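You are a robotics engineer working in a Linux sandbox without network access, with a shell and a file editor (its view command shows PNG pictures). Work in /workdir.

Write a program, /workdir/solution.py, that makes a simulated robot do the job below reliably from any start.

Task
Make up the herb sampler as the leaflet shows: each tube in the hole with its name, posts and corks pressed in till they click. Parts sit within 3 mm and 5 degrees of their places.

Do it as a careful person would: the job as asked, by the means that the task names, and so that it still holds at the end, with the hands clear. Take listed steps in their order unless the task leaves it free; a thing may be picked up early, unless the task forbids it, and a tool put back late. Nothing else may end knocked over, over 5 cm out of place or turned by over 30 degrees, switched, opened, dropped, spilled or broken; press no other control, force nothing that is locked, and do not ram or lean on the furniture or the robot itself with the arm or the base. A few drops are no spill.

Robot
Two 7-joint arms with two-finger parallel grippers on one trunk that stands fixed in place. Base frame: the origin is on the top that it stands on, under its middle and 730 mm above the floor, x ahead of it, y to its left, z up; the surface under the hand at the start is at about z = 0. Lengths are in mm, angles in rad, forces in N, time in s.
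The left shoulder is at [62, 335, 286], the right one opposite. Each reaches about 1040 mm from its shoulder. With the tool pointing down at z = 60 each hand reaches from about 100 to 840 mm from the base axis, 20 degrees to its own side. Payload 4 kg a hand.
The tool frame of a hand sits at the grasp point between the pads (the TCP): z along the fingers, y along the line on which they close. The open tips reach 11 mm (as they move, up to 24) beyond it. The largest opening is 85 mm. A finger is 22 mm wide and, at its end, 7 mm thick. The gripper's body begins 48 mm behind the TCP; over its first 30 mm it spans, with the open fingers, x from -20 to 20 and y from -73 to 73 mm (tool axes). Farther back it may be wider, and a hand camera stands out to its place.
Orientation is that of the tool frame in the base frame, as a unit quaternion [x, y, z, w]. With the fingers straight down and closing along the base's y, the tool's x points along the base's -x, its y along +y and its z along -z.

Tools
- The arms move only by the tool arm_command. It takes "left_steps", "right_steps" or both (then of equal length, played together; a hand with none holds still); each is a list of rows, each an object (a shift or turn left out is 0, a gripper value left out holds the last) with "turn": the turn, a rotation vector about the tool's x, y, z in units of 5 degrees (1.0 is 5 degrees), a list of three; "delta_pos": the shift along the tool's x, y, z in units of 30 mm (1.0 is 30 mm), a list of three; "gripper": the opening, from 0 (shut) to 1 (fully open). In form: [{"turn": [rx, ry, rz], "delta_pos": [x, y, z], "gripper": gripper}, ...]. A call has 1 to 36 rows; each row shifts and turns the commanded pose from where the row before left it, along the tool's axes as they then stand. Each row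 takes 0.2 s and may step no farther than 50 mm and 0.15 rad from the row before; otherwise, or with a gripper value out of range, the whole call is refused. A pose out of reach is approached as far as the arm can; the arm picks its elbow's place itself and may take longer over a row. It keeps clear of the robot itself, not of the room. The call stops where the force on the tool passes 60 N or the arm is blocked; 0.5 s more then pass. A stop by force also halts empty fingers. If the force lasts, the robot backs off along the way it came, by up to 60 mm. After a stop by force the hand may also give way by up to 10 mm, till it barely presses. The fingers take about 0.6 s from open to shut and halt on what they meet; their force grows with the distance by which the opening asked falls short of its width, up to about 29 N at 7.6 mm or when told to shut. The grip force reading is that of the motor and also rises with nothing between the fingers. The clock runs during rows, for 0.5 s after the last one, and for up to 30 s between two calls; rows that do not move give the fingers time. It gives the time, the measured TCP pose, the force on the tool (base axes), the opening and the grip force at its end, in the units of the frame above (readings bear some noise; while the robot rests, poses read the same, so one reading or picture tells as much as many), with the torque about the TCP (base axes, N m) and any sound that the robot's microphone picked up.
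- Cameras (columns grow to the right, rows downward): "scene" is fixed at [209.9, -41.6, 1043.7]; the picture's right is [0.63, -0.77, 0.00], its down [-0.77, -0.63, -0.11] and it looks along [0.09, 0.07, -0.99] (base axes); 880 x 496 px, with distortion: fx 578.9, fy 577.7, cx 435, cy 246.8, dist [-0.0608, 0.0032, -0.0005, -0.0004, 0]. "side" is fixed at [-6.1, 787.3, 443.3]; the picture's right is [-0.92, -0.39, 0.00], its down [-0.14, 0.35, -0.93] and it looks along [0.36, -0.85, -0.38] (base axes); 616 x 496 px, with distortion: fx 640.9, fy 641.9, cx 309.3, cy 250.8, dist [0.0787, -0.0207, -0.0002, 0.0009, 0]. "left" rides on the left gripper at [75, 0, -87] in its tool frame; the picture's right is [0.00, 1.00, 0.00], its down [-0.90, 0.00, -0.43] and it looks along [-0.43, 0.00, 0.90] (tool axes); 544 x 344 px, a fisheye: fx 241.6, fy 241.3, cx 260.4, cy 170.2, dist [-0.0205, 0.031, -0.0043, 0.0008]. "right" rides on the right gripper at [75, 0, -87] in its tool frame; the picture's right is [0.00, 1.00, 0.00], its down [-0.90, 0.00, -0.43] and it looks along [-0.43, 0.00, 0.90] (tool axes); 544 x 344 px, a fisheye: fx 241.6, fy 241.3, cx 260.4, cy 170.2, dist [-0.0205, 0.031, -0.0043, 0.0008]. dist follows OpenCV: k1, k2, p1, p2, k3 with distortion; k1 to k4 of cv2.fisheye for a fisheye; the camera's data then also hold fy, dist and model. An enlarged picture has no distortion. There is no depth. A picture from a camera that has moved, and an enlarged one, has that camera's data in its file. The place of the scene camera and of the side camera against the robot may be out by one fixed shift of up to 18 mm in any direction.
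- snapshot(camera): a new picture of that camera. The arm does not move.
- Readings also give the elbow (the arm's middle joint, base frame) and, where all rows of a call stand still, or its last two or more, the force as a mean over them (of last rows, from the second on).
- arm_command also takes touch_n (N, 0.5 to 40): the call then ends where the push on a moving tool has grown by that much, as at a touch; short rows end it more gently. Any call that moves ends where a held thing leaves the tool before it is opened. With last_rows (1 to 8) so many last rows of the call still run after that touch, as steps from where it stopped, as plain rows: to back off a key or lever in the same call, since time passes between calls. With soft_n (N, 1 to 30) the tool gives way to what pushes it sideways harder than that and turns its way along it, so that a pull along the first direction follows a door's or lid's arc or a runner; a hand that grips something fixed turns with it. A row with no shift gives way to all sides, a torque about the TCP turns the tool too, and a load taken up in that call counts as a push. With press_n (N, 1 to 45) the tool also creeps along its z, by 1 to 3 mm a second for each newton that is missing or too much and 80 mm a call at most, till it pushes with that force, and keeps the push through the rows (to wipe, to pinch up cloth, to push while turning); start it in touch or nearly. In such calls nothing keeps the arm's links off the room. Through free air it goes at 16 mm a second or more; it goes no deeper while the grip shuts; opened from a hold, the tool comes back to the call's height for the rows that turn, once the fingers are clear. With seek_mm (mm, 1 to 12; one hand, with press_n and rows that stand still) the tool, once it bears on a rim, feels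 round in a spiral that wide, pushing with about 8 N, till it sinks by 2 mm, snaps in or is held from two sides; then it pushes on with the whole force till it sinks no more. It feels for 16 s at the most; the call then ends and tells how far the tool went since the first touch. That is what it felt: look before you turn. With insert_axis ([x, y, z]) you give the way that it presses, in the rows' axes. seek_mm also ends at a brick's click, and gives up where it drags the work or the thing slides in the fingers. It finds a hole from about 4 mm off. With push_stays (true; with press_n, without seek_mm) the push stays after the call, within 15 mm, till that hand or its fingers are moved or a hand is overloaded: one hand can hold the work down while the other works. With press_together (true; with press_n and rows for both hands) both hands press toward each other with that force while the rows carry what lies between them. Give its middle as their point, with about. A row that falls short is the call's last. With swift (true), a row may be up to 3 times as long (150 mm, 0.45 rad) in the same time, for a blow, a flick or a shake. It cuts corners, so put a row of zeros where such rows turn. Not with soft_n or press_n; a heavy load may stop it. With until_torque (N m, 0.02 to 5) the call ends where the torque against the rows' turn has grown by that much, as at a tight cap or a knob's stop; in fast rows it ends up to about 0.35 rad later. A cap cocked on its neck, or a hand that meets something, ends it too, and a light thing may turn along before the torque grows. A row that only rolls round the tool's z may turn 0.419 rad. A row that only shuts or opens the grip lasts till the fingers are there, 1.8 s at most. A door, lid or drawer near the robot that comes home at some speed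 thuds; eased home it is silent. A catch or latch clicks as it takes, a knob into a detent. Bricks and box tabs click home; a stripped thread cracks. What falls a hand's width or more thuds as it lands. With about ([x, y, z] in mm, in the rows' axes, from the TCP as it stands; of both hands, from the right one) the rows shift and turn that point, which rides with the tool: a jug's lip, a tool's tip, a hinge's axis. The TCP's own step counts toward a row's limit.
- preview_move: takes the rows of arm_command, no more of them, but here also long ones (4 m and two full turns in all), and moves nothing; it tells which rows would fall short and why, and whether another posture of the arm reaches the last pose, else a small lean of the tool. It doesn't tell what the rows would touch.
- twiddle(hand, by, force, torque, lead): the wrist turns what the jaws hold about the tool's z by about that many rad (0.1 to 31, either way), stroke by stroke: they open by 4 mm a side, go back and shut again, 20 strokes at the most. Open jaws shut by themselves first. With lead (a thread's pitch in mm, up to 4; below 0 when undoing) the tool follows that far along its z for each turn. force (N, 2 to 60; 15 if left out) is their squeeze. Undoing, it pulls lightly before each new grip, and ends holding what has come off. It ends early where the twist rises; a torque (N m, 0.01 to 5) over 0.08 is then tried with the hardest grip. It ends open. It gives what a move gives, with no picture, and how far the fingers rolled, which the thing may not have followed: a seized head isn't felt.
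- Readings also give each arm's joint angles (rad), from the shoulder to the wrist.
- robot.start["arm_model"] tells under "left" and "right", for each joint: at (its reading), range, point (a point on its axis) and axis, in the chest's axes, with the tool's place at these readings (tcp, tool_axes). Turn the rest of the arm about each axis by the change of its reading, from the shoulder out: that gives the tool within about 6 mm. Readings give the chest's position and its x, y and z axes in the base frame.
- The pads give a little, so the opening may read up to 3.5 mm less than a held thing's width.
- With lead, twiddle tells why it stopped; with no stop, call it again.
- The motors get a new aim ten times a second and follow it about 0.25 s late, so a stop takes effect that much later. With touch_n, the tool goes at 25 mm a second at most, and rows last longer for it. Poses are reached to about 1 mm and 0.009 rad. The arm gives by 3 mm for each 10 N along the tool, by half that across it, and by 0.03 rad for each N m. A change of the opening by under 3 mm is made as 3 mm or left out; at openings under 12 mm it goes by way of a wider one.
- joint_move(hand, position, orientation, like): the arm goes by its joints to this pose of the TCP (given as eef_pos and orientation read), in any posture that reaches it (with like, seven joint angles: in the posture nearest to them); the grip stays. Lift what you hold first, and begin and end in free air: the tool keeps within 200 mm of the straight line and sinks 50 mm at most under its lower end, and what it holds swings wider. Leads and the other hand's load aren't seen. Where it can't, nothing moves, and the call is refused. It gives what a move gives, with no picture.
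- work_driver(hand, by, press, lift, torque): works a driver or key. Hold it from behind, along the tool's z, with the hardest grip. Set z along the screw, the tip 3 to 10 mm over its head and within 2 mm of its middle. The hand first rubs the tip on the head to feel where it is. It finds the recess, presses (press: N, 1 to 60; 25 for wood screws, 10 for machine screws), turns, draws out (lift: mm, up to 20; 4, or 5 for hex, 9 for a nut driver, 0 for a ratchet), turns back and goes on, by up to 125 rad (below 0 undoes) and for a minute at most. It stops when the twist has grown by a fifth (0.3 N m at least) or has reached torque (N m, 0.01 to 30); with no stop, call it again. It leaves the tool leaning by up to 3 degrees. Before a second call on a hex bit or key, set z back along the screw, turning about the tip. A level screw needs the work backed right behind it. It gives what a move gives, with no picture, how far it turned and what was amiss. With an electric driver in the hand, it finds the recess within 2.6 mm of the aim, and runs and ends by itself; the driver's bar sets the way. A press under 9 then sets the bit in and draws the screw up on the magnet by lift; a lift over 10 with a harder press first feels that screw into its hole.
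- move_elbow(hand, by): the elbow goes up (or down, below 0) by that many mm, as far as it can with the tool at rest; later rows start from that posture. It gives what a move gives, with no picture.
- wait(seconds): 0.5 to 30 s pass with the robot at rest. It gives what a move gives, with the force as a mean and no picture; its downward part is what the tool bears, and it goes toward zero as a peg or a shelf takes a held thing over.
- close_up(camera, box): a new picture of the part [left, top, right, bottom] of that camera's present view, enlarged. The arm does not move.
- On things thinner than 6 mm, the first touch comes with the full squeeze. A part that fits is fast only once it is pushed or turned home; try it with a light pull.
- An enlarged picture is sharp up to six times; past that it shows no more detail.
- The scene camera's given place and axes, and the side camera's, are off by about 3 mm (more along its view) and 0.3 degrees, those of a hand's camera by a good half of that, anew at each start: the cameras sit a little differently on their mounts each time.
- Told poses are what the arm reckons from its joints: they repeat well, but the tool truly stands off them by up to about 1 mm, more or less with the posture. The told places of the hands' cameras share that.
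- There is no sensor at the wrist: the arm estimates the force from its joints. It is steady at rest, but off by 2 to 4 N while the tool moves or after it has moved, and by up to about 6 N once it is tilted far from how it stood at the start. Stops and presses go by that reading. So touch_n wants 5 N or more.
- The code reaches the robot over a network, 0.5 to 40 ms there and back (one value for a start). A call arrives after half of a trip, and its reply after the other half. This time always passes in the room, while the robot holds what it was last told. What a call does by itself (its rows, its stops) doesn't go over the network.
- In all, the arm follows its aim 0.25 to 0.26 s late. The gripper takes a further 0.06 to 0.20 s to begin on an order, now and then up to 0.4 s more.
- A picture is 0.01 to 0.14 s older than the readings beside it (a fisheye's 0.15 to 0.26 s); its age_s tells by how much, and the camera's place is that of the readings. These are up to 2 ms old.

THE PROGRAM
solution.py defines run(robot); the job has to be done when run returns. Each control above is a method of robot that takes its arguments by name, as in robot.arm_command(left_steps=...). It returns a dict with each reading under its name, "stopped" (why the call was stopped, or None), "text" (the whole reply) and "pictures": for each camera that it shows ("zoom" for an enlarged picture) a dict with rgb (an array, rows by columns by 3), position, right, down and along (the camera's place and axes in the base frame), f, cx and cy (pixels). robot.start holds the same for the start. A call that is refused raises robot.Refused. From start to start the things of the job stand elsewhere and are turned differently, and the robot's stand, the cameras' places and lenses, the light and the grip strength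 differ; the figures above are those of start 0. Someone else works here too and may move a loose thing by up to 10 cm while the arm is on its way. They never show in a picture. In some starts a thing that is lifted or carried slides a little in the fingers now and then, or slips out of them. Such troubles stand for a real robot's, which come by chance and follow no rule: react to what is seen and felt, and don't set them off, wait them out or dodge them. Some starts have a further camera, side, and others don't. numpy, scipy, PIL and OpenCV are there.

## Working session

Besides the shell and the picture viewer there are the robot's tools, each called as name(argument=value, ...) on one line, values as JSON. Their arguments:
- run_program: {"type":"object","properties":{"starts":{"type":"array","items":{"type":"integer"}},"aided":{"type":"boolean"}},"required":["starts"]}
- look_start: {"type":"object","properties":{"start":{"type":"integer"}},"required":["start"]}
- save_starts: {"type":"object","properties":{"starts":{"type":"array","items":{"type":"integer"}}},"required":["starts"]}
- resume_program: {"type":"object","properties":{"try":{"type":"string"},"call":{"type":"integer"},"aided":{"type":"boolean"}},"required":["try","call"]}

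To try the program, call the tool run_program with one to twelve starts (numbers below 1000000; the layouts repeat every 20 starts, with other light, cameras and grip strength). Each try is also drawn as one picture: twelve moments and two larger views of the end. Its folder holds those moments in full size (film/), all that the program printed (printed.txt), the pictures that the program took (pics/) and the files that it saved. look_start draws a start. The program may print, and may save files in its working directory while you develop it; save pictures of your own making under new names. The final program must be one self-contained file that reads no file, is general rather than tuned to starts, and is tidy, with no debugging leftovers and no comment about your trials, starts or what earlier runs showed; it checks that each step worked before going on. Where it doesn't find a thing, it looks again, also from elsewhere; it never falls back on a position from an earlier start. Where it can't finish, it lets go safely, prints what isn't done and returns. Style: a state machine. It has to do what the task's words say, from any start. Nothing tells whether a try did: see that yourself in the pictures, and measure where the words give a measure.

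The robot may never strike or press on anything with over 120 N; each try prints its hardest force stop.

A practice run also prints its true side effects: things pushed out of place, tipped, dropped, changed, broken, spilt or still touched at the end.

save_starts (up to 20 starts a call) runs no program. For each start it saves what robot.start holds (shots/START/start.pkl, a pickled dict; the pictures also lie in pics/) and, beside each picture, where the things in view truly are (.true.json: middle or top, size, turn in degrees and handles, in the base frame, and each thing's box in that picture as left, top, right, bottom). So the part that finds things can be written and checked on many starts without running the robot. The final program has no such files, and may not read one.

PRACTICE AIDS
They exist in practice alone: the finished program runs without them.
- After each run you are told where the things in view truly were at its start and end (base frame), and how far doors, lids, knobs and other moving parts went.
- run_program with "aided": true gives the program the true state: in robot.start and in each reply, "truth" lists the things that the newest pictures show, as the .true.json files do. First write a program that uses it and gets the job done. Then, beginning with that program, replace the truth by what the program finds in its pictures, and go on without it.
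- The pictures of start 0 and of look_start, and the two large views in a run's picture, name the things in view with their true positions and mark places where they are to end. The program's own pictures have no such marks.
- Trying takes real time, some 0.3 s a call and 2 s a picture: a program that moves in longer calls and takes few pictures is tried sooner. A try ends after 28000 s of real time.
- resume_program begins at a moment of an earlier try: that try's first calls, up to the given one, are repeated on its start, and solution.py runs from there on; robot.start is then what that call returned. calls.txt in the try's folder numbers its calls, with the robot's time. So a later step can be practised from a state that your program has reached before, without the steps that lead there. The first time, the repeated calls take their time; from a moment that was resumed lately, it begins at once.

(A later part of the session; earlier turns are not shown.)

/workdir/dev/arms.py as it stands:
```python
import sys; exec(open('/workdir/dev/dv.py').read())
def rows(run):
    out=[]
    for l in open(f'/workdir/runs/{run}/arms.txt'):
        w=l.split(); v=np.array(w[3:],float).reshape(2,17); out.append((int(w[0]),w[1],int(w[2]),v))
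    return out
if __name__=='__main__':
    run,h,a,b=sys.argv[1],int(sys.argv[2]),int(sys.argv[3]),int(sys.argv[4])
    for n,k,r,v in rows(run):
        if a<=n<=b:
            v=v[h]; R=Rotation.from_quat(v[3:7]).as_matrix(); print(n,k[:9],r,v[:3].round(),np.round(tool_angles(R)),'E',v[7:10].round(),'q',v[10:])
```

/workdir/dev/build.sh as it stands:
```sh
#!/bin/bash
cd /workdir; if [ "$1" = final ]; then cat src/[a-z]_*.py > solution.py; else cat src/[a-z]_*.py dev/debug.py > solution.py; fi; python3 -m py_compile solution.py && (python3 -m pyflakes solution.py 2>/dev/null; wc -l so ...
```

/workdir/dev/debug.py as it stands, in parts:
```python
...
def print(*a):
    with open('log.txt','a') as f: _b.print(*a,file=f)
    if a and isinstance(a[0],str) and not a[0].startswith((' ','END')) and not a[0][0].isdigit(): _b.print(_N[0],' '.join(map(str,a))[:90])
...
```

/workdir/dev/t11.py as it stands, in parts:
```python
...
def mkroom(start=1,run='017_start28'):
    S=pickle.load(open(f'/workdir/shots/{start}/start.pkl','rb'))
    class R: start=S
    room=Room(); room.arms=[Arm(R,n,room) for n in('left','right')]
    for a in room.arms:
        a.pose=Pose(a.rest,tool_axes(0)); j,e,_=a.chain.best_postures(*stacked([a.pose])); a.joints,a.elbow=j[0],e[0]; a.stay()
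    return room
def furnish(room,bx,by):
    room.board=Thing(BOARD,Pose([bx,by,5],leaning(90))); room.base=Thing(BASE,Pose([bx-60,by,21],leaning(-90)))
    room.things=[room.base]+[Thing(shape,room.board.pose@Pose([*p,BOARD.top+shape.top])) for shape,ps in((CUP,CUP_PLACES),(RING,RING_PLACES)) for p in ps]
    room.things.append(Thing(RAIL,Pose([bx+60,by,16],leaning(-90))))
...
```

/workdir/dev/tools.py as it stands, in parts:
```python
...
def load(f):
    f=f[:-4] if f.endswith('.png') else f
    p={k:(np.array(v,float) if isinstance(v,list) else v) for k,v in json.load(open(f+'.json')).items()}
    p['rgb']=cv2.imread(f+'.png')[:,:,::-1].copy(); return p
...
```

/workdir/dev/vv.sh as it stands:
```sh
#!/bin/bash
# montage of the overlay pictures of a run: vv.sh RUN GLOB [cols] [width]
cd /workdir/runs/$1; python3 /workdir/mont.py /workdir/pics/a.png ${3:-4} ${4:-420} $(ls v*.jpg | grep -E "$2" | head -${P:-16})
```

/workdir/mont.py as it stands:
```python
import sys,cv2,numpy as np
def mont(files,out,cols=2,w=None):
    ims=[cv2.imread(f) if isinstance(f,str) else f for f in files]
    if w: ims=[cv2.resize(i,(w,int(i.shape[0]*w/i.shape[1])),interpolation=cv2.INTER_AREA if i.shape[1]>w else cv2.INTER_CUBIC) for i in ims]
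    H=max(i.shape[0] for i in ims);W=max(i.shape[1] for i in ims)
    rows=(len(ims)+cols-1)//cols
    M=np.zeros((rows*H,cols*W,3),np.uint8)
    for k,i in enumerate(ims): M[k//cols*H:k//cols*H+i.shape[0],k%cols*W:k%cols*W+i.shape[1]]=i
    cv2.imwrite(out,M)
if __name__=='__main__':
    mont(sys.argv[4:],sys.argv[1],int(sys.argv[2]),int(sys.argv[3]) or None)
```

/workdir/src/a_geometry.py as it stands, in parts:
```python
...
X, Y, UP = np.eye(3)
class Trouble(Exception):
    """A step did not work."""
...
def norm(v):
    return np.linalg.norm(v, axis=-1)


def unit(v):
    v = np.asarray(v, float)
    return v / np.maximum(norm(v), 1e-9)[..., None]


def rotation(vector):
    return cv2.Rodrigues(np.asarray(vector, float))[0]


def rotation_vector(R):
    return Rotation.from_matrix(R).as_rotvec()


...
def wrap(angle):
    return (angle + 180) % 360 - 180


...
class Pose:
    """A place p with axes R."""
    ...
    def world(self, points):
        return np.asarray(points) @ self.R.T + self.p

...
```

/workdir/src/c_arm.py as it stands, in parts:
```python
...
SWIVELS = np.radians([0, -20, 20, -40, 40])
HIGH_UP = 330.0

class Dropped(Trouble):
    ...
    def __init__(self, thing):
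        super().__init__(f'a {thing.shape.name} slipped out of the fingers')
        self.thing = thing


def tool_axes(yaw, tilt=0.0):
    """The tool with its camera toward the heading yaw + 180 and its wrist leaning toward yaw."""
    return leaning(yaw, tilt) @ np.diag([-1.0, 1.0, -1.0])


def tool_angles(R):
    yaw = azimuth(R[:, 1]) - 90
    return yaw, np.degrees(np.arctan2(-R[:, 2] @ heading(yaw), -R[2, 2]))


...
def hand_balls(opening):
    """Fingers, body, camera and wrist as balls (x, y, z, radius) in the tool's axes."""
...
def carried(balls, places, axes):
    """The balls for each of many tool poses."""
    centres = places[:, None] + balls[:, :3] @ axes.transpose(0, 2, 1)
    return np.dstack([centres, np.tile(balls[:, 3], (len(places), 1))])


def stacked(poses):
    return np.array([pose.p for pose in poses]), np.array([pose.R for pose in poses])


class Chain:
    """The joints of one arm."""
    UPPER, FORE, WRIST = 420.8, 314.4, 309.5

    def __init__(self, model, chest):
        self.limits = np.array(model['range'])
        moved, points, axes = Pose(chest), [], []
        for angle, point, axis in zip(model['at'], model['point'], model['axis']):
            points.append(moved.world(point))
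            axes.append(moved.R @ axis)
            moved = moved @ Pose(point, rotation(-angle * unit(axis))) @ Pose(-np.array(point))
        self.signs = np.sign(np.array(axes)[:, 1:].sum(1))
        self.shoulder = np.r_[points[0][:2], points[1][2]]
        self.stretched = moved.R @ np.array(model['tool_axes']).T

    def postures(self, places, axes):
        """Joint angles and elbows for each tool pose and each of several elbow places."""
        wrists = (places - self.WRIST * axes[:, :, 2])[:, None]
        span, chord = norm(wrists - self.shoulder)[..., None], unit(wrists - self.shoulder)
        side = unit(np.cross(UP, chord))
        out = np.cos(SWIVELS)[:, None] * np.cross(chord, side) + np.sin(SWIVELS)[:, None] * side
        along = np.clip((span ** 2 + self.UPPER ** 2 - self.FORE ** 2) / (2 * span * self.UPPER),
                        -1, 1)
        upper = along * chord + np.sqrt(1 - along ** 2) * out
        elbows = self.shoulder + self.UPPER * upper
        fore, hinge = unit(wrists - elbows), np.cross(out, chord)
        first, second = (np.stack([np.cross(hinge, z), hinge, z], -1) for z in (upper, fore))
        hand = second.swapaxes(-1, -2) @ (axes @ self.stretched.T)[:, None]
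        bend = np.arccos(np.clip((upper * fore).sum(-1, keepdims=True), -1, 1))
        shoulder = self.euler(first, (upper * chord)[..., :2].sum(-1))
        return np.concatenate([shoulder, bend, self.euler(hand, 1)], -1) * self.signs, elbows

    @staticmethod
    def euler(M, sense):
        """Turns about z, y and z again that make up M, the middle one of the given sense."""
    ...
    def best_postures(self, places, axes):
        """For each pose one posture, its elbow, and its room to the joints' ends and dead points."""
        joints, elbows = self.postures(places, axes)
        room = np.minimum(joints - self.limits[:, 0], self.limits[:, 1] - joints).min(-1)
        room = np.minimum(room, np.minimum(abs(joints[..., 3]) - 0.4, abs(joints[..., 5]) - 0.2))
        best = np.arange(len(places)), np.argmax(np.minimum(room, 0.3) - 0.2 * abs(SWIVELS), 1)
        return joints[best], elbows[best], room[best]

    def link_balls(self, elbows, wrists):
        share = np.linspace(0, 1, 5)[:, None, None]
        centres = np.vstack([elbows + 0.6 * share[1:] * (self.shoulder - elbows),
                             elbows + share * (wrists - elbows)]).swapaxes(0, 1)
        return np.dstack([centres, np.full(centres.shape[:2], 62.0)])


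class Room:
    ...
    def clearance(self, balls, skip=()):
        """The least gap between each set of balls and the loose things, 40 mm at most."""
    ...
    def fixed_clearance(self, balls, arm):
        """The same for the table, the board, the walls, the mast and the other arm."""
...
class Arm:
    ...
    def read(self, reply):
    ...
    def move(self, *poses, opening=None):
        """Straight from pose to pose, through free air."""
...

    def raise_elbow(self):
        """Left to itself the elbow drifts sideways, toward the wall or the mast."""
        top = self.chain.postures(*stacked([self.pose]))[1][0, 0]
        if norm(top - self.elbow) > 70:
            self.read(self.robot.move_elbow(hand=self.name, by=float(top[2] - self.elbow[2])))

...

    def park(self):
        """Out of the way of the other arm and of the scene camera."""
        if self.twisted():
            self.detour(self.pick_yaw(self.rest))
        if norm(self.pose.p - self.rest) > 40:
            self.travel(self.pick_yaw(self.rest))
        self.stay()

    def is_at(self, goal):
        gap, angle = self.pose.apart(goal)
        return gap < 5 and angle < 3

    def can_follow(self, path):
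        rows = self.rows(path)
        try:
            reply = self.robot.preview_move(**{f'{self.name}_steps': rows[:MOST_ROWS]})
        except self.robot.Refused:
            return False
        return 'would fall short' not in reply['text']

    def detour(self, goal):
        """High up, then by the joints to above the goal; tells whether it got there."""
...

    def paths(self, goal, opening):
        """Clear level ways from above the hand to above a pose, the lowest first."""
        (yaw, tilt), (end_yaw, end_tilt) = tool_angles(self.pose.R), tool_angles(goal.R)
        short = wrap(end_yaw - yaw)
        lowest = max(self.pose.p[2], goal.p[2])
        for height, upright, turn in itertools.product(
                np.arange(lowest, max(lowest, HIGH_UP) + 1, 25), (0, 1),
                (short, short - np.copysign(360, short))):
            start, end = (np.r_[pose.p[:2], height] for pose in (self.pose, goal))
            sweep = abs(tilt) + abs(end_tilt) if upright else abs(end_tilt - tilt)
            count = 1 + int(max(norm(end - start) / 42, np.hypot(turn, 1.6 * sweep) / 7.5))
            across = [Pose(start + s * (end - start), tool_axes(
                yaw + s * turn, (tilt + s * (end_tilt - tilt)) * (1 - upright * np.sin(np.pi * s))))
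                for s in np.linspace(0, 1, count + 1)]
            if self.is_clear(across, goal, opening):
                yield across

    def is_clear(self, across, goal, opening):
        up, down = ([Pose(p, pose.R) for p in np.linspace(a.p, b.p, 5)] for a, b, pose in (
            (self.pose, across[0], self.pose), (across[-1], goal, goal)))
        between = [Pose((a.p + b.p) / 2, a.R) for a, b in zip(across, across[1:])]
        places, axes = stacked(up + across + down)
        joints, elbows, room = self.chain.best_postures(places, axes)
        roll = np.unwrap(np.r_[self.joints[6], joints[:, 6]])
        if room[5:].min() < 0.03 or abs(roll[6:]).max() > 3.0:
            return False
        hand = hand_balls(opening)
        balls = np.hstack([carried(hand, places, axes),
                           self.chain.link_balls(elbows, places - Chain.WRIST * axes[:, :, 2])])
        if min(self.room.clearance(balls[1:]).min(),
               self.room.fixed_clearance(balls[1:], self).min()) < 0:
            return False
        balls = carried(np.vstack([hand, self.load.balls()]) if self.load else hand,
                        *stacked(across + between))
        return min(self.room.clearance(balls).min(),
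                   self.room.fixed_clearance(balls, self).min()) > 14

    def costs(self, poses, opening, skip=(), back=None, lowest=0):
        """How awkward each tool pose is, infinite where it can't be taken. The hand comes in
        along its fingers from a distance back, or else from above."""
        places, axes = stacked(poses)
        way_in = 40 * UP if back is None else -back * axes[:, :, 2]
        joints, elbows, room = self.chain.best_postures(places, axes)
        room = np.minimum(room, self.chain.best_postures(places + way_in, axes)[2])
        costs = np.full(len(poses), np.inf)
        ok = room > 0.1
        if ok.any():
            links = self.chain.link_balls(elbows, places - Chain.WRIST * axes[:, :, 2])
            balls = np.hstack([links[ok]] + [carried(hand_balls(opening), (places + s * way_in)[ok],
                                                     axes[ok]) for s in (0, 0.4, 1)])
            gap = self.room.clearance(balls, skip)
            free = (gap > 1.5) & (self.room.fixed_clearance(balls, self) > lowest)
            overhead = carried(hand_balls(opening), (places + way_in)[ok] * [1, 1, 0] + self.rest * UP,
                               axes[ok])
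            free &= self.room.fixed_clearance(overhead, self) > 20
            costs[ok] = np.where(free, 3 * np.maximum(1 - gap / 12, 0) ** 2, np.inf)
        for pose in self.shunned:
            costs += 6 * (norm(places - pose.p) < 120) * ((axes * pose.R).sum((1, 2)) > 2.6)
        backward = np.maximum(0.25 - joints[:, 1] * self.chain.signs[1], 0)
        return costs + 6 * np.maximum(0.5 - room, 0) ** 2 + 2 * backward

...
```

```bash
cd /workdir; python3 - <<'E'
p='/workdir/src/c_arm.py'; s=open(p).read()
a=s.index("    def __init__(self, model, chest):"); b=s.index("    def postures(self")
s=s[:a]+'''    def __init__(self, model, chest):
        self.model, self.chest, self.limits = model, chest, np.array(model['range'])
        points, axes, tool = self.forward(np.zeros(7))
        self.signs = np.sign(axes[:, 1:].sum(1))
        self.shoulder = np.r_[points[0, :2], points[1, 2]]
        self.stretched = tool.R

    def forward(self, joints):
        """A point on each joint's axis, these axes, and the tool's pose."""
        model, moved, points, axes = self.model, Pose(self.chest), [], []
        for angle, point, axis in zip(joints - model['at'], model['point'], model['axis']):
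            points.append(moved.world(point))
            axes.append(moved.R @ axis)
            moved = moved @ Pose(point, rotation(angle * unit(axis))) @ Pose(-np.array(point))
        tool = moved @ Pose(model['tcp'], np.array(model['tool_axes']).T)
        return np.array(points), np.array(axes), tool

    def elbows_along(self, joints, poses):
        """Where the elbow goes while the joints follow tool poses with the least motion."""
        points, axes, tool = self.forward(joints)
        elbows = []
        for pose in poses:
            slopes = np.c_[np.cross(axes, tool.p - points), axes].T
            gap = np.r_[pose.p - tool.p, rotation_vector(pose.R @ tool.R.T)]
            joints = joints + np.linalg.pinv(slopes) @ gap
            points, axes, tool = self.forward(joints)
            elbows.append(points[3])
        return np.array(elbows)

'''+s[b:]
a=s.index("    def raise_elbow(self):"); b=s.index("    def park(self):")
s=s[:a]+'''    def follow(self, path, opening=None):
        """Along closely spaced poses. Left to itself the elbow drifts toward the wall or the
        mast, so the arm stops to raise it again. Tells whether it got to the end."""
        while path:
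            places, axes = stacked([self.pose] + path)
            tops = self.chain.postures(places, axes)[1][:, 0]
            if norm(tops[0] - self.elbow) > 50:
                self.read(self.robot.move_elbow(hand=self.name, by=tops[0, 2] - self.elbow[2] + 40))
            elbows = self.chain.elbows_along(self.joints, path)
            count = max(1, np.argmax(np.r_[norm(elbows - tops[1:]) > 100, True]))
            if self.room.fixed_clearance(np.c_[elbows, [LINK_RADIUS] * len(path)][:count], self) < 15:
                return False
            self.move(*path[:count], opening=opening)
            path = path[count:]
        return True

    def travel(self, goal, opening=None):
        """To a pose over whatever is in the way."""
        for across in itertools.islice(self.paths(goal, max(opening or 0, self.opening)), 3):
            if self.can_follow(across + [goal]):
                if (self.follow(plumb_line(self.pose, across[0])) and
                        self.follow(across[1:], opening)):
                    self.follow(plumb_line(across[-1], goal))
                break
        if not self.is_at(goal) and self.detour(goal):
            self.follow(plumb_line(self.pose, goal), opening)
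        if not self.is_at(goal):
            self.shunned.append(goal)
            raise Trouble(f'the {self.name} arm did not get to {goal.p.round()}')

'''+s[b:]
a=s.index("    def paths(self"); b=s.index("    def costs(self")
s=s[:a]+'''    def paths(self, goal, opening):
        """Clear level ways from above the hand to above a pose, the lowest first."""
        (yaw, tilt), (end_yaw, end_tilt) = tool_angles(self.pose.R), tool_angles(goal.R)
        short = wrap(end_yaw - yaw)
        lowest = max(self.pose.p[2], goal.p[2])
        for height, (turn, upright) in itertools.product(
                np.arange(lowest, max(lowest, HIGH_UP) + 1, 25),
                ((short, False), (short, True), (short - np.copysign(360, short), True))):
            first = np.r_[self.pose.p[:2], height, yaw, tilt]
            last = np.r_[goal.p[:2], height, yaw + turn, end_tilt]
            stops = [first] + [np.r_[end[:4], 0] for end in (first, last) if upright] + [last]
            steps = [first]
            for a, b in zip(stops, stops[1:]):
                count = 1 + int(max(norm(b[:3] - a[:3]) / 42, norm(b[3:] - a[3:]) / 7.5))
                steps += list(np.linspace(a, b, count + 1)[1:])
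            across = [Pose(step[:3], tool_axes(*step[3:])) for step in steps]
            if self.is_clear(across, goal, opening):
                yield across

    def is_clear(self, across, goal, opening):
        up, down = plumb_line(self.pose, across[0]), plumb_line(across[-1], goal)
        between = [Pose((a.p + b.p) / 2, a.R) for a, b in zip(across, across[1:])]
        places, axes = stacked(up + across + down)
        joints, elbows, room = self.chain.best_postures(places, axes)
        roll, lean = np.unwrap(np.r_[self.joints[6], joints[:, 6]]), joints[:, 1] * self.chain.signs[1]
        if (room[len(up):].min() < 0.03 or abs(roll[1 + len(up):]).max() > 3.0 or
                lean.min() < min(lean[len(up)], lean[-1], 0) - 0.25):
            return False
        hand = hand_balls(opening)
        balls = np.hstack([carried(hand, places, axes),
                           self.chain.link_balls(elbows, places - Chain.WRIST * axes[:, :, 2])])
        if min(self.room.clearance(balls).min(), self.room.fixed_clearance(balls, self).min()) < 0:
            return False
        balls = carried(np.vstack([hand, self.load.balls()]) if self.load else hand,
                        *stacked(across + between))
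        return min(self.room.clearance(balls).min(),
                   self.room.fixed_clearance(balls, self).min()) > 14

'''+s[b:]
s=s.replace('''class Chain:
''','''def plumb_line(start, end):
    """The poses after one pose on the way up or down to another."""
    count = int(np.ceil((norm(end.p - start.p) - 1) / 40))
    return [Pose(p, end.R) for p in np.linspace(start.p, end.p, count + 1)[1:]]


class Chain:
''')
s=s.replace("np.full(centres.shape[:2], 62.0)","np.full(centres.shape[:2], LINK_RADIUS)").replace("HIGH_UP = 330.0","HIGH_UP, LINK_RADIUS = 330.0, 62.0")
open(p,'w').write(s)
E
cat > dev/t13.py <<'E'
exec(open('/workdir/dev/t11.py').read().split("if __name__")[0])
room=mkroom(); furnish(room,330,40); a=room.arms[1]
print(a.chain.signs,a.chain.shoulder)
a.pose=Pose([380,-460,300],tool_axes(-15)); a.joints=np.array([0.61,0.17,1.18,1.79,-0.17,1.29,-2.79])
g=Pose([374.5,-156,36.9],tool_axes(-69,45))@Pose(-60*UP)
t=time.time()
for k,ac in zip(range(3),a.paths(g,25)):
    print(len(ac),ac[0].p,[np.round(tool_angles(p.R)) for p in ac[::8]]); e=a.chain.elbows_along(a.joints,ac); print(e[::8].round(),time.time()-t)
E
python3 dev/t13.py; dev/build.sh
```

```text
[ 1.  1. -1.  1. -1.  1. -1.] [  60.  -330.1  285.7]
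50 [ 380. -460.  300.] [array([-15.,   0.]), array([37.,  0.]), array([-263.,    0.]), array([-203.,    0.]), array([-144.,    0.]), array([-84.,   0.]), array([-69.,  39.])]
[[ 129. -293.  699.]
 [ 101. -310.  704.]
 [  88. -317.  706.]
 [  86. -316.  706.]
 [  92. -309.  705.]
 [ 103. -298.  703.]
 [ 189. -299.  685.]] 0.04307126998901367
50 [ 380. -460.  325.] [array([-15.,   0.]), array([37.,  0.]), array([-263.,    0.]), array([-203.,    0.]), array([-144.,    0.]), array([-84.,   0.]), array([-69.,  39.])]
[[ 118. -299.  702.]
 [  92. -315.  705.]
 [  80. -322.  706.]
 [  79. -321.  706.]
 [  86. -312.  705.]
 [  96. -299.  704.]
 [ 180. -291.  687.]] 0.07826924324035645
1830 solution.py
```

run_program(starts=[105,106,107,108])

```text
start 105: the program ran to its end; ended at 983 s after 863 calls; force stops 0; side effects: none; picture: runs/027_start105/film.png
truly, at the start (base frame, mm): rack rail middle [402.0, 79.0, 16.0], turned -83.0 degrees; mint tube middle [330.0, 240.0, 68.0], turned -120.0 degrees; camomile tube middle [260.0, 360.0, 68.0], turned -105.0 degrees; hibiscus tube middle [330.0, 300.0, 68.0], turned -90.0 degrees; lavender tube middle [260.0, 300.0, 68.0], turned -75.0 degrees; marigold tube middle [260.0, 240.0, 68.0], turned -60.0 degrees; rack post middle [499.0, -194.0, 9.0], turned -50.0 degrees; rack post middle [391.0, -193.0, 19.0], turned 91.0 degrees; cork stopper middle [335.0, -343.0, 14.0], turned 160.0 degrees; cork stopper middle [255.0, -220.0, 23.0], turned -90.0 degrees; cork stopper middle [444.0, -210.0, 23.0], turned 65.0 degrees; cork stopper middle [333.0, -148.0, 23.0], turned -143.0 degrees; cork stopper middle [327.0, -261.0, 23.0], turned 46.0 degrees; herb sampler leaflet middle [625.0, 45.0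, 133.0], turned -91.0 degrees; sampler board middle [330.0, 40.0, 19.0], turned -90.0 degrees; rack base middle [270.0, 40.0, 21.0], turned -90.0 degrees
truly, at the end (base frame, mm): rack rail middle [270.0, 39.0, 86.0], turned -90.0 degrees; mint tube middle [269.0, 123.0, 78.0], turned -120.0 degrees; camomile tube middle [269.0, 81.0, 78.0], turned 121.0 degrees; hibiscus tube middle [270.0, 39.0, 78.0], turned -138.0 degrees; lavender tube middle [270.0, -3.0, 78.0], turned 45.0 degrees; marigold tube middle [271.0, -45.0, 78.0], turned -75.0 degrees; rack post middle [270.0, -79.0, 56.0], turned 119.0 degrees; rack post middle [269.0, 157.0, 56.0], turned 6.0 degrees; cork stopper middle [269.0, 123.0, 136.0], turned -85.0 degrees; cork stopper middle [269.0, 81.0, 136.0], turned -74.0 degrees; cork stopper middle [271.0, -45.0, 136.0], turned 95.0 degrees; cork stopper middle [270.0, -3.0, 136.0], turned -114.0 degrees; cork stopper middle [270.0, 39.0, 136.0], turned 91.0 degrees
72 approach: the left arm did not get to [ 331. -192.   85.]
403 insert: a tube slipped out of the fingers

start 106: the program ran to its end; ended at 888 s after 760 calls; force stops 0; side effects: none; picture: runs/027_start106/film.png
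truly, at the start (base frame, mm): rack rail middle [417.0, 187.0, 16.0], turned 80.0 degrees; mint tube middle [330.0, 240.0, 68.0], turned -120.0 degrees; camomile tube middle [260.0, 360.0, 68.0], turned -105.0 degrees; hibiscus tube middle [330.0, 300.0, 68.0], turned -90.0 degrees; lavender tube middle [260.0, 300.0, 68.0], turned -75.0 degrees; marigold tube middle [260.0, 240.0, 68.0], turned -60.0 degrees; rack post middle [393.0, -98.0, 19.0], turned -125.0 degrees; rack post middle [272.0, -126.0, 19.0], turned -133.0 degrees; cork stopper middle [408.0, -266.0, 23.0], turned -8.0 degrees; cork stopper middle [393.0, -331.0, 13.0], turned -160.0 degrees; cork stopper middle [286.0, -266.0, 23.0], turned 100.0 degrees; cork stopper middle [436.0, -22.0, 23.0], turned -130.0 degrees; cork stopper middle [280.0, -381.0, 13.0], turned -177.0 degrees; herb sampler leaflet middle [587.0, -30.0, 133.0], turned -90.0 degrees; rack base middle [270.0, 40.0, 21.0], turned -90.0 degrees; sampler board middle [330.0, 40.0, 19.0], turned -90.0 degrees
truly, at the end (base frame, mm): rack rail middle [272.0, 42.0, 86.0], turned 90.0 degrees; mint tube middle [272.0, 126.0, 78.0], turned -119.0 degrees; camomile tube middle [272.0, 83.0, 78.0], turned 180.0 degrees; hibiscus tube middle [272.0, 42.0, 78.0], turned -75.0 degrees; lavender tube middle [272.0, 0.0, 78.0], turned 46.0 degrees; marigold tube middle [272.0, -43.0, 78.0], turned -89.0 degrees; rack post middle [271.0, 159.0, 56.0], turned -49.0 degrees; rack post middle [272.0, -77.0, 56.0], turned -110.0 degrees; cork stopper middle [272.0, 83.0, 136.0], turned 22.0 degrees; cork stopper middle [272.0, 42.0, 136.0], turned -115.0 degrees; cork stopper middle [272.0, 0.0, 136.0], turned 115.0 degrees; cork stopper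 middle [272.0, -43.0, 136.0], turned -160.0 degrees; cork stopper middle [272.0, 126.0, 136.0], turned -64.0 degrees

start 107: the program ran to its end; ended at 717 s after 637 calls; force stops 0; side effects: none; picture: runs/027_start107/film.png
truly, at the start (base frame, mm): rack rail middle [366.0, -13.0, 16.0], turned 93.0 degrees; mint tube middle [330.0, 240.0, 68.0], turned -120.0 degrees; camomile tube middle [260.0, 360.0, 68.0], turned -105.0 degrees; hibiscus tube middle [330.0, 300.0, 68.0], turned -90.0 degrees; lavender tube middle [260.0, 300.0, 68.0], turned -75.0 degrees; marigold tube middle [260.0, 240.0, 68.0], turned -60.0 degrees; rack post middle [438.0, -42.0, 19.0], turned -137.0 degrees; rack post middle [429.0, -188.0, 19.0], turned 167.0 degrees; cork stopper middle [254.0, -211.0, 23.0], turned 180.0 degrees; cork stopper middle [403.0, -334.0, 13.0], turned 5.0 degrees; cork stopper middle [260.0, -266.0, 23.0], turned 39.0 degrees; cork stopper middle [449.0, 14.0, 23.0], turned -21.0 degrees; cork stopper middle [292.0, -314.0, 23.0], turned -85.0 degrees; herb sampler leaflet middle [599.0, -55.0, 133.0], turned -86.0 degrees; sampler board middle [330.0, 40.0, 19.0], turned -90.0 degrees; rack base middle [270.0, 40.0, 21.0], turned -90.0 degrees
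truly, at the end (base frame, mm): rack rail middle [270.0, 42.0, 86.0], turned 90.0 degrees; mint tube middle [270.0, 125.0, 78.0], turned -121.0 degrees; camomile tube middle [270.0, 84.0, 78.0], turned -91.0 degrees; hibiscus tube middle [270.0, 42.0, 78.0], turned -76.0 degrees; lavender tube middle [269.0, -1.0, 78.0], turned -90.0 degrees; marigold tube middle [269.0, -42.0, 78.0], turned -76.0 degrees; rack post middle [268.0, -76.0, 56.0], turned -106.0 degrees; rack post middle [270.0, 160.0, 56.0], turned -47.0 degrees; cork stopper middle [269.0, -42.0, 136.0], turned -173.0 degrees; cork stopper middle [270.0, 84.0, 136.0], turned 161.0 degrees; cork stopper middle [269.0, -1.0, 136.0], turned 55.0 degrees; cork stopper middle [270.0, 125.0, 136.0], turned 9.0 degrees; cork stopper middle [270.0, 42.0, 136.0], turned -100.0 degrees
387 grasp: the fingers did not get hold of the cork

start 108: the program ran to its end; ended at 264 s after 245 calls; force stops 1, the hardest at 81 N; side effects: sampler base tipped; picture: runs/027_start108/film.png
truly, at the start (base frame, mm): rack rail middle [340.0, 90.0, 16.0], turned -90.0 degrees; mint tube middle [280.0, 290.0, 68.0], turned -120.0 degrees; camomile tube middle [210.0, 410.0, 68.0], turned -105.0 degrees; hibiscus tube middle [280.0, 350.0, 68.0], turned -90.0 degrees; lavender tube middle [210.0, 350.0, 68.0], turned -75.0 degrees; marigold tube middle [210.0, 290.0, 68.0], turned -60.0 degrees; rack post middle [283.0, 30.0, 19.0], turned 153.0 degrees; rack post middle [259.0, -258.0, 19.0], turned -151.0 degrees; cork stopper middle [228.0, -133.0, 23.0], turned 85.0 degrees; cork stopper middle [376.0, -261.0, 23.0], turned -4.0 degrees; cork stopper middle [343.0, -138.0, 23.0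], turned -162.0 degrees; cork stopper middle [461.0, -112.0, 13.0], turned 19.0 degrees; cork stopper middle [310.0, -218.0, 23.0], turned 157.0 degrees; herb sampler leaflet middle [565.0, 19.0, 133.0], turned -87.0 degrees; sampler board middle [280.0, 90.0, 19.0], turned -90.0 degrees; rack base middle [220.0, 90.0, 21.0], turned -90.0 degrees
truly, at the end (base frame, mm): rack rail middle [340.0, 90.0, 16.0], turned -90.0 degrees; mint tube middle [280.0, 290.0, 68.0], turned -120.0 degrees; camomile tube middle [210.0, 410.0, 68.0], turned -105.0 degrees; hibiscus tube middle [280.0, 350.0, 68.0], turned -90.0 degrees; lavender tube middle [210.0, 350.0, 68.0], turned -75.0 degrees; marigold tube middle [210.0, 290.0, 68.0], turned -60.0 degrees; rack post middle [-76.0, 270.0, 9.0], turned -18.0 degrees; rack post middle [177.0, 199.0, 19.0], turned -104.0 degrees; cork stopper middle [228.0, -133.0, 23.0], turned 85.0 degrees; cork stopper middle [379.0, -251.0, 23.0], turned -17.0 degrees; cork stopper middle [343.0, -138.0, 23.0], turned -162.0 degrees; cork stopper middle [461.0, -112.0, 13.0], turned 19.0 degrees; cork stopper middle [196.0, 107.0, 24.0], turned 72.0 degrees
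93 insert: the rack is not where it was
117 insert: the rack is not where it was
139 carry: the right arm stopped: stopped in row 6 (right hand): the force on the tool passed 
173 inspect: the rack is not where it was
197 inspect: the rack is not where it was
219 inspect: the rack is not where it was
242 inspect: the rack is not where it was
245 Not done: 2 of 2 posts not in place.
245 Not done: 1 of 1 rails not in place.
245 Not done: 5 of 5 tubes not in place.
245 Not done: 5 of 5 corks not in place.
```

```bash
cd /workdir; grep -v '^       F' runs/027_start108/log.txt | cut -c1-210 | grep -vE '^    (tube|cork|rail) ' | head -48; dev/vv.sh 027_start108 'v00[3467]' 4 420
```

```text
0 t0 c0 SET_UP
       joint_move
    post [ 256.  -252.9   19. ] tilt 90.0 az -34 sc 0.65 
    post [278.8  35.4  19. ] tilt 90.0 az -119 sc 0.53 
18 t13 c13 CALIBRATE
       left hand out of reach, approached as far as the arm can: row 1
       right hand out of reach, approached as far as the arm can: row 1
       right hand out of reach, approached as far as the arm can: row 1
    fix [ 5.63 -5.82 -7.35] [array([-1.58,  1.38, -0.09]), array([1.57, 1.14, 0.63])] base [219.8  90.4  21. ] tilt 0.0 az -90 sc 0.88 board [281.1  90.2   5. ] tilt 0.0 az 90 sc 0.65
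58 t67 c14 CHOOSE
    plan 3.0 right [ 276.1 -268.5   36.9] (-34,45) open 32 post [ 261.6 -258.7   19. ] tilt 90.0 az -34 sc 0.65 herb None
58 t67 c15 APPROACH
       right hand out of reach, approached as far as the arm can: row 1
    seen post [ 259.2 -257.6   18.8] tilt 90.0 az -34 sc 0.75 moved [-2.4  1.1 -0.2] 
    plan 2.6 right [ 273.6 -267.5   36.7] (-34,45) open 32 post [ 259.2 -257.6   18.8] tilt 90.0 az -34 sc 0.65 herb None
64 t76 c15 GRASP
       right hand out of reach, approached as far as the arm can: row 1
    feel 10N from [ 18.68 -12.63  22.41] to [-0.52 -0.83 -0.39] 
71 t83 c15 CARRY
    placing 1.9 seat 1 [234.9 -36.4  73.5] (-210,-45)
       right hand out of reach, approached as far as the arm can: row 1
       right hand out of reach, approached as far as the arm can: row 1
    load w18.0 [-0.21 -0.17  1.38] [ 0.2  0.2 -0.2] sc 0.66 
78 t94 c15 INSERT
    rack [-0.03  0.41  0.  ] 0.01 deg sc 0.87
       heard: snap
    feel 20N from [-0.56  0.12 25.83] to [0.04 0.12 7.33] 
86 t103 c16 CARRY
    placing 1.6 seat 1 [235.9 -36.6  74.3] (-210,-45)
    load w18.0 [0. 0. 0.] [0. 0. 0.] sc 0.66 KEPT
91 t105 c16 INSERT
    rack [-0.02  2.17  0.  ] 0.49 deg sc 0.16
insert: the rack is not where it was
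93 t106 c16 RECOVER
94 t107 c16 SURVEY
    post [282.9  30.6  19. ] tilt 90.0 az -119 sc 0.67 
110 t112 c26 CALIBRATE
    fix [ 5.63 -5.82 -7.35] [array([-1.58,  1.38, -0.09]), array([1.57, 1.14, 0.63])] base [337.8  88.5  21. ] tilt 0.0 az -90 sc 0.88 board [281.1  90.2   5. ] tilt 0.0 az 90 sc 0.65
110 t112 c26 CHOOSE
110 t112 c26 CARRY
    placing 1.7 seat 1 [354.1 -38.9  74.3] (-210,-45)
    load w17.7 [-1.56 -0.02 -5.3 ] [ 0.  19.9 -0.1] sc 0.54 
115 t129 c26 INSERT
    rack [-2.08  2.24  0.  ] 0.02 deg sc 0.22
insert: the rack is not where it was
117 t130 c26 RECOVER
118 t131 c26 SURVEY
    post [282.9  30.6  19. ] tilt 90.0 az -119 sc 0.67 
```

View /workdir/pics/a.png

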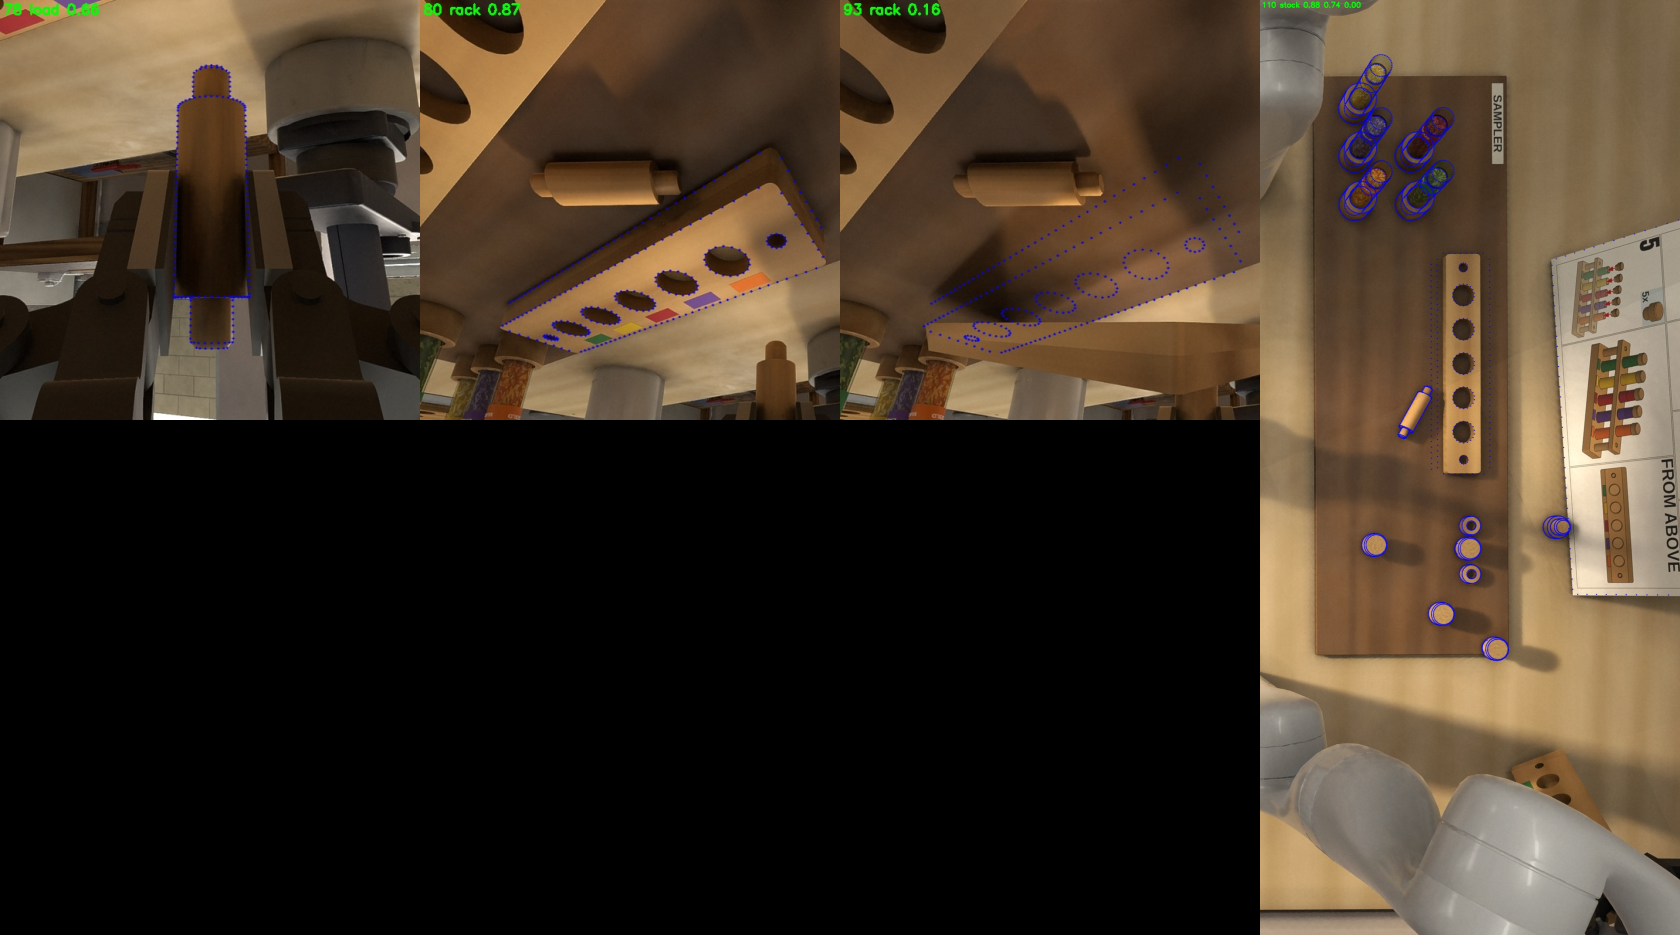

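View /workdir/runs/027_start108/film.png

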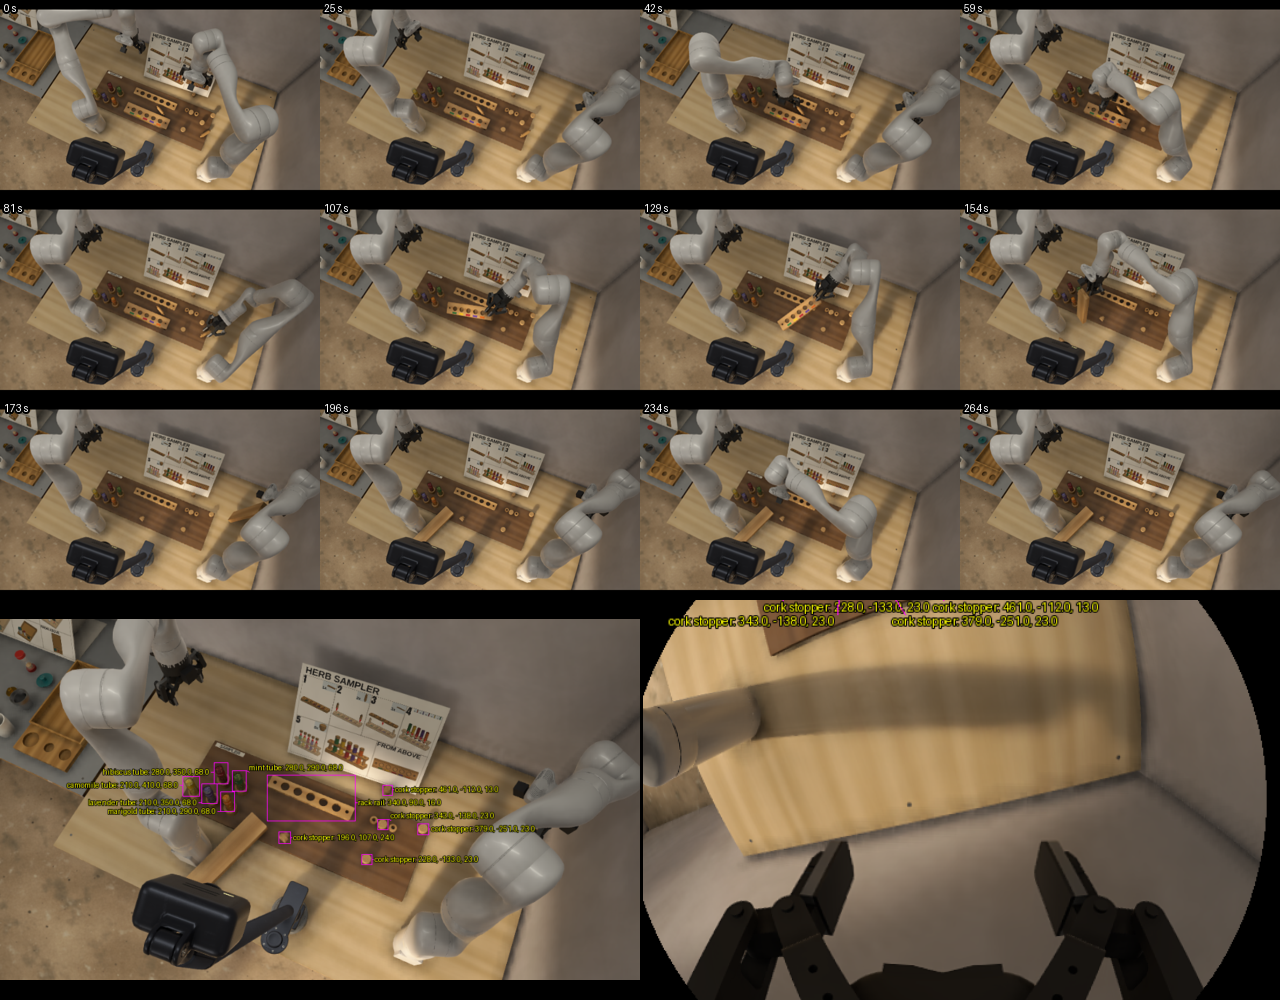

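```bash
cd /workdir; f(){ grep -v '^       F' runs/$1/log.txt | grep -v 'out of reach' | grep -B$3 -A$4 "$2" | cut -c1-170 | grep -vE '^    (tube|cork|rail|fix) |seat [0-9] '; }; f 027_start105 'did not get to' 5 1; python3 dev/arms.py 027_start105 0 60 73; f 027_start105 'slipped' 6 26; f 027_start107 'did not get hold' 8 14
```

```text
66 t72 c17 CHOOSE
    plan 4.4 left [ 368.4 -191.7   37.9] (-179,38) open 32 post [ 392.4 -191.4   19. ] tilt 90.0 az -179 sc 0.68 herb None
66 t72 c18 APPROACH
       joint_move
approach: the left arm did not get to [ 331. -192.   85.]
72 t86 c18 RECOVER
60 arm_comma 13 [381. 459. 299.] [-105.   -0.] E [118. 314. 702.] q [ 0.39  0.13  0.89  1.79 -0.11  1.27 -0.78]
61 wait 0 [381. 459. 299.] [-105.   -0.] E [118. 314. 702.] q [ 0.39  0.13  0.89  1.79 -0.11  1.27 -0.78]
63 wait 0 [381. 459. 299.] [-105.   -0.] E [118. 314. 702.] q [ 0.39  0.13  0.89  1.79 -0.11  1.27 -0.78]
65 wait 0 [381. 459. 299.] [-105.   -0.] E [118. 314. 702.] q [ 0.39  0.13  0.89  1.79 -0.11  1.27 -0.78]
68 move_elbo 0 [381. 459. 299.] [-105.   -0.] E [118. 314. 702.] q [ 0.39  0.13  0.89  1.79 -0.11  1.27 -0.78]
69 arm_comma 3 [381. 459. 299.] [-105.   -0.] E [118. 314. 702.] q [ 0.39  0.13  0.89  1.79 -0.11  1.27 -0.78]
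70 arm_comma 29 [381. 459. 299.] [-105.   -0.] E [118. 314. 702.] q [ 0.39  0.13  0.89  1.79 -0.11  1.27 -0.78]
71 arm_comma 1 [380. 459. 330.] [-105.   -0.] E [107. 319. 704.] q [ 0.4   0.1   0.89  1.71 -0.08  1.36 -0.81]
72 joint_mov 0 [ 331. -193.  330.] [-179.   38.] E [ 98. 109. 642.] q [ 1.42  0.56  0.02  1.23  0.67  1.31 -1.58]
73 arm_comma 1 [ 332. -192.  330.] [-179.   38.] E [ 98. 109. 642.] q [ 1.42  0.56  0.02  1.23  0.67  1.31 -1.58]
    load w24.1 [ 0.83 -0.24 -0.65] [ 0.2  0.3 -0.1] sc 0.47 
389 t473 c46 INSERT
    rack [-0.04 -0.24  0.  ] 0.03 deg sc 0.80
    feel 8N from [-0.11  0.18 80.9 ] to [-0.11  1.38 27.4 ] TOUCH
    feel 8N from [ 0.79 -0.72 80.5 ] to [-0.21  1.08 27.6 ] TOUCH
      STOP stopped in row 23 (right hand): the held thing left the tool; the commanded pose is now the measured one
insert: a tube slipped out of the fingers
403 t498 c46 RECOVER
405 t500 c46 SURVEY
423 t507 c58 CALIBRATE
423 t507 c58 CHOOSE
423 t507 c58 INSPECT
442 t533 c59 CHOOSE
    plan 0.4 right [263.4 299.6 126. ] (-225,-15) open 39 tube [261.2 301.8  67.5] tilt 0.0 az 0 sc 0.57 herb 3
442 t533 c59 APPROACH
    seen tube [260.1 300.5  68. ] tilt 0.0 az 0 sc 0.63 moved [-1.2 -1.3  0.5] [151. 131.  74.  16. 110.]
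    plan 0.4 right [262.2 298.3 126.5] (-225,-15) open 39 tube [260.1 300.5  68. ] tilt 0.0 az 0 sc 0.57 herb 3
447 t538 c59 GRASP
    feel 26N from [-0.66  0.16 22.71] to [ 1.04  2.36 12.61] 
370 t435 c31 CHOOSE
    plan 0.6 left [ 254.6 -211.3   46. ] (-195,0) open 42 cork [ 254.6 -211.3   23. ] tilt 0.0 az 0 sc 0.80 herb None
370 t435 c32 APPROACH
    seen cork [ 253.2 -211.7   23.1] tilt 0.0 az 0 sc 0.70 moved [-1.4 -0.4  0.1] 
    plan 0.3 left [ 253.2 -211.7   46.1] (-180,0) open 42 cork [ 253.2 -211.7   23.1] tilt 0.0 az 0 sc 0.80 herb None
380 t450 c33 GRASP
    feel 10N from [ 0.1   0.29 31.76] to [ 0.1  -0.41 -0.34] 
grasp: the fingers did not get hold of the cork
387 t459 c33 RECOVER
389 t461 c33 SURVEY
405 t468 c39 CALIBRATE
405 t468 c39 CHOOSE
    plan 0.5 left [ 312.  -240.8   46. ] (-105,0) open 42 cork [ 312.  -240.8   23. ] tilt 0.0 az 0 sc 0.71 herb None
405 t468 c40 APPROACH
    seen cork [ 311.  -241.4   23. ] tilt 0.0 az 0 sc 0.76 moved [-1.  -0.5  0. ] 
    plan 0.3 left [ 311.  -241.4   46. ] (-105,0) open 42 cork [ 311.  -241.4   23. ] tilt 0.0 az 0 sc 0.71 herb None
411 t482 c41 GRASP
```

```bash
cd /workdir; grep -v '^       F' runs/027_start105/log.txt | grep -v 'out of reach' | grep -B22 'slipped' | cut -c1-150 | head -17; cd runs/027_start105; python3 - <<'E'
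import glob,pickle
for f in sorted(glob.glob('d*_load.pkl')):
    d=pickle.load(open(f,'rb'))
    if d['result']['shape']=='tube': print(f,d['call'],round(d['result']['score'],2),end='; ')
E
```

```text
    load w24.4 [ 0.37 -0.    1.24] [ 0.6  1.1 -0.2] sc 0.48 
349 t410 c46 INSERT
    rack [-0.11  0.32  0.  ] 0.06 deg sc 0.80
    feel 8N from [ 0.57 -0.3  80.62] to [-0.93  1.1  26.12] TOUCH
356 t423 c46 CARRY
    placing 0.1 seat 2 [264.7  39.9 138.1] (-15,-16)
    load w24.4 [ 0.57  0.04 -0.54] [ 0.1  0.2 -0. ] sc 0.45 
361 t425 c46 INSERT
    rack [-0.12 -0.13  0.  ] 0.00 deg sc 0.80
    feel 8N from [-0.91  0.16 81.39] to [ 0.69  0.66 26.59] TOUCH
    feel 8N from [-0.31 -0.04 80.49] to [ 0.19  0.36 26.89] TOUCH
    feel 8N from [ 0.59  0.16 81.09] to [-0.61  0.86 26.89] TOUCH
    feel 8N from [-0.81  0.16 81.69] to [ 0.89  0.36 26.89] TOUCH
    feel 8N from [-0.01  0.16 80.99] to [ 1.19  0.36 26.89] TOUCH
384 t470 c46 CARRY
    placing 0.1 seat 2 [265.3  40.6 137.7] (-30,-16)
    load w24.1 [ 0.83 -0.24 -0.65] [ 0.2  0.3 -0.1] sc 0.47 
d022_load.pkl 301 0.59; d025_load.pkl 324 0.52; d028_load.pkl 349 0.48; d030_load.pkl 361 0.45; d032_load.pkl 389 0.47; d043_load.pkl 459 0.52; d046_load.pkl 487 0.54; 
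```

```bash
cd /workdir; dev/vv.sh 027_start105 'v02[589]|v032' 4 430
```

```text
(no output)
```

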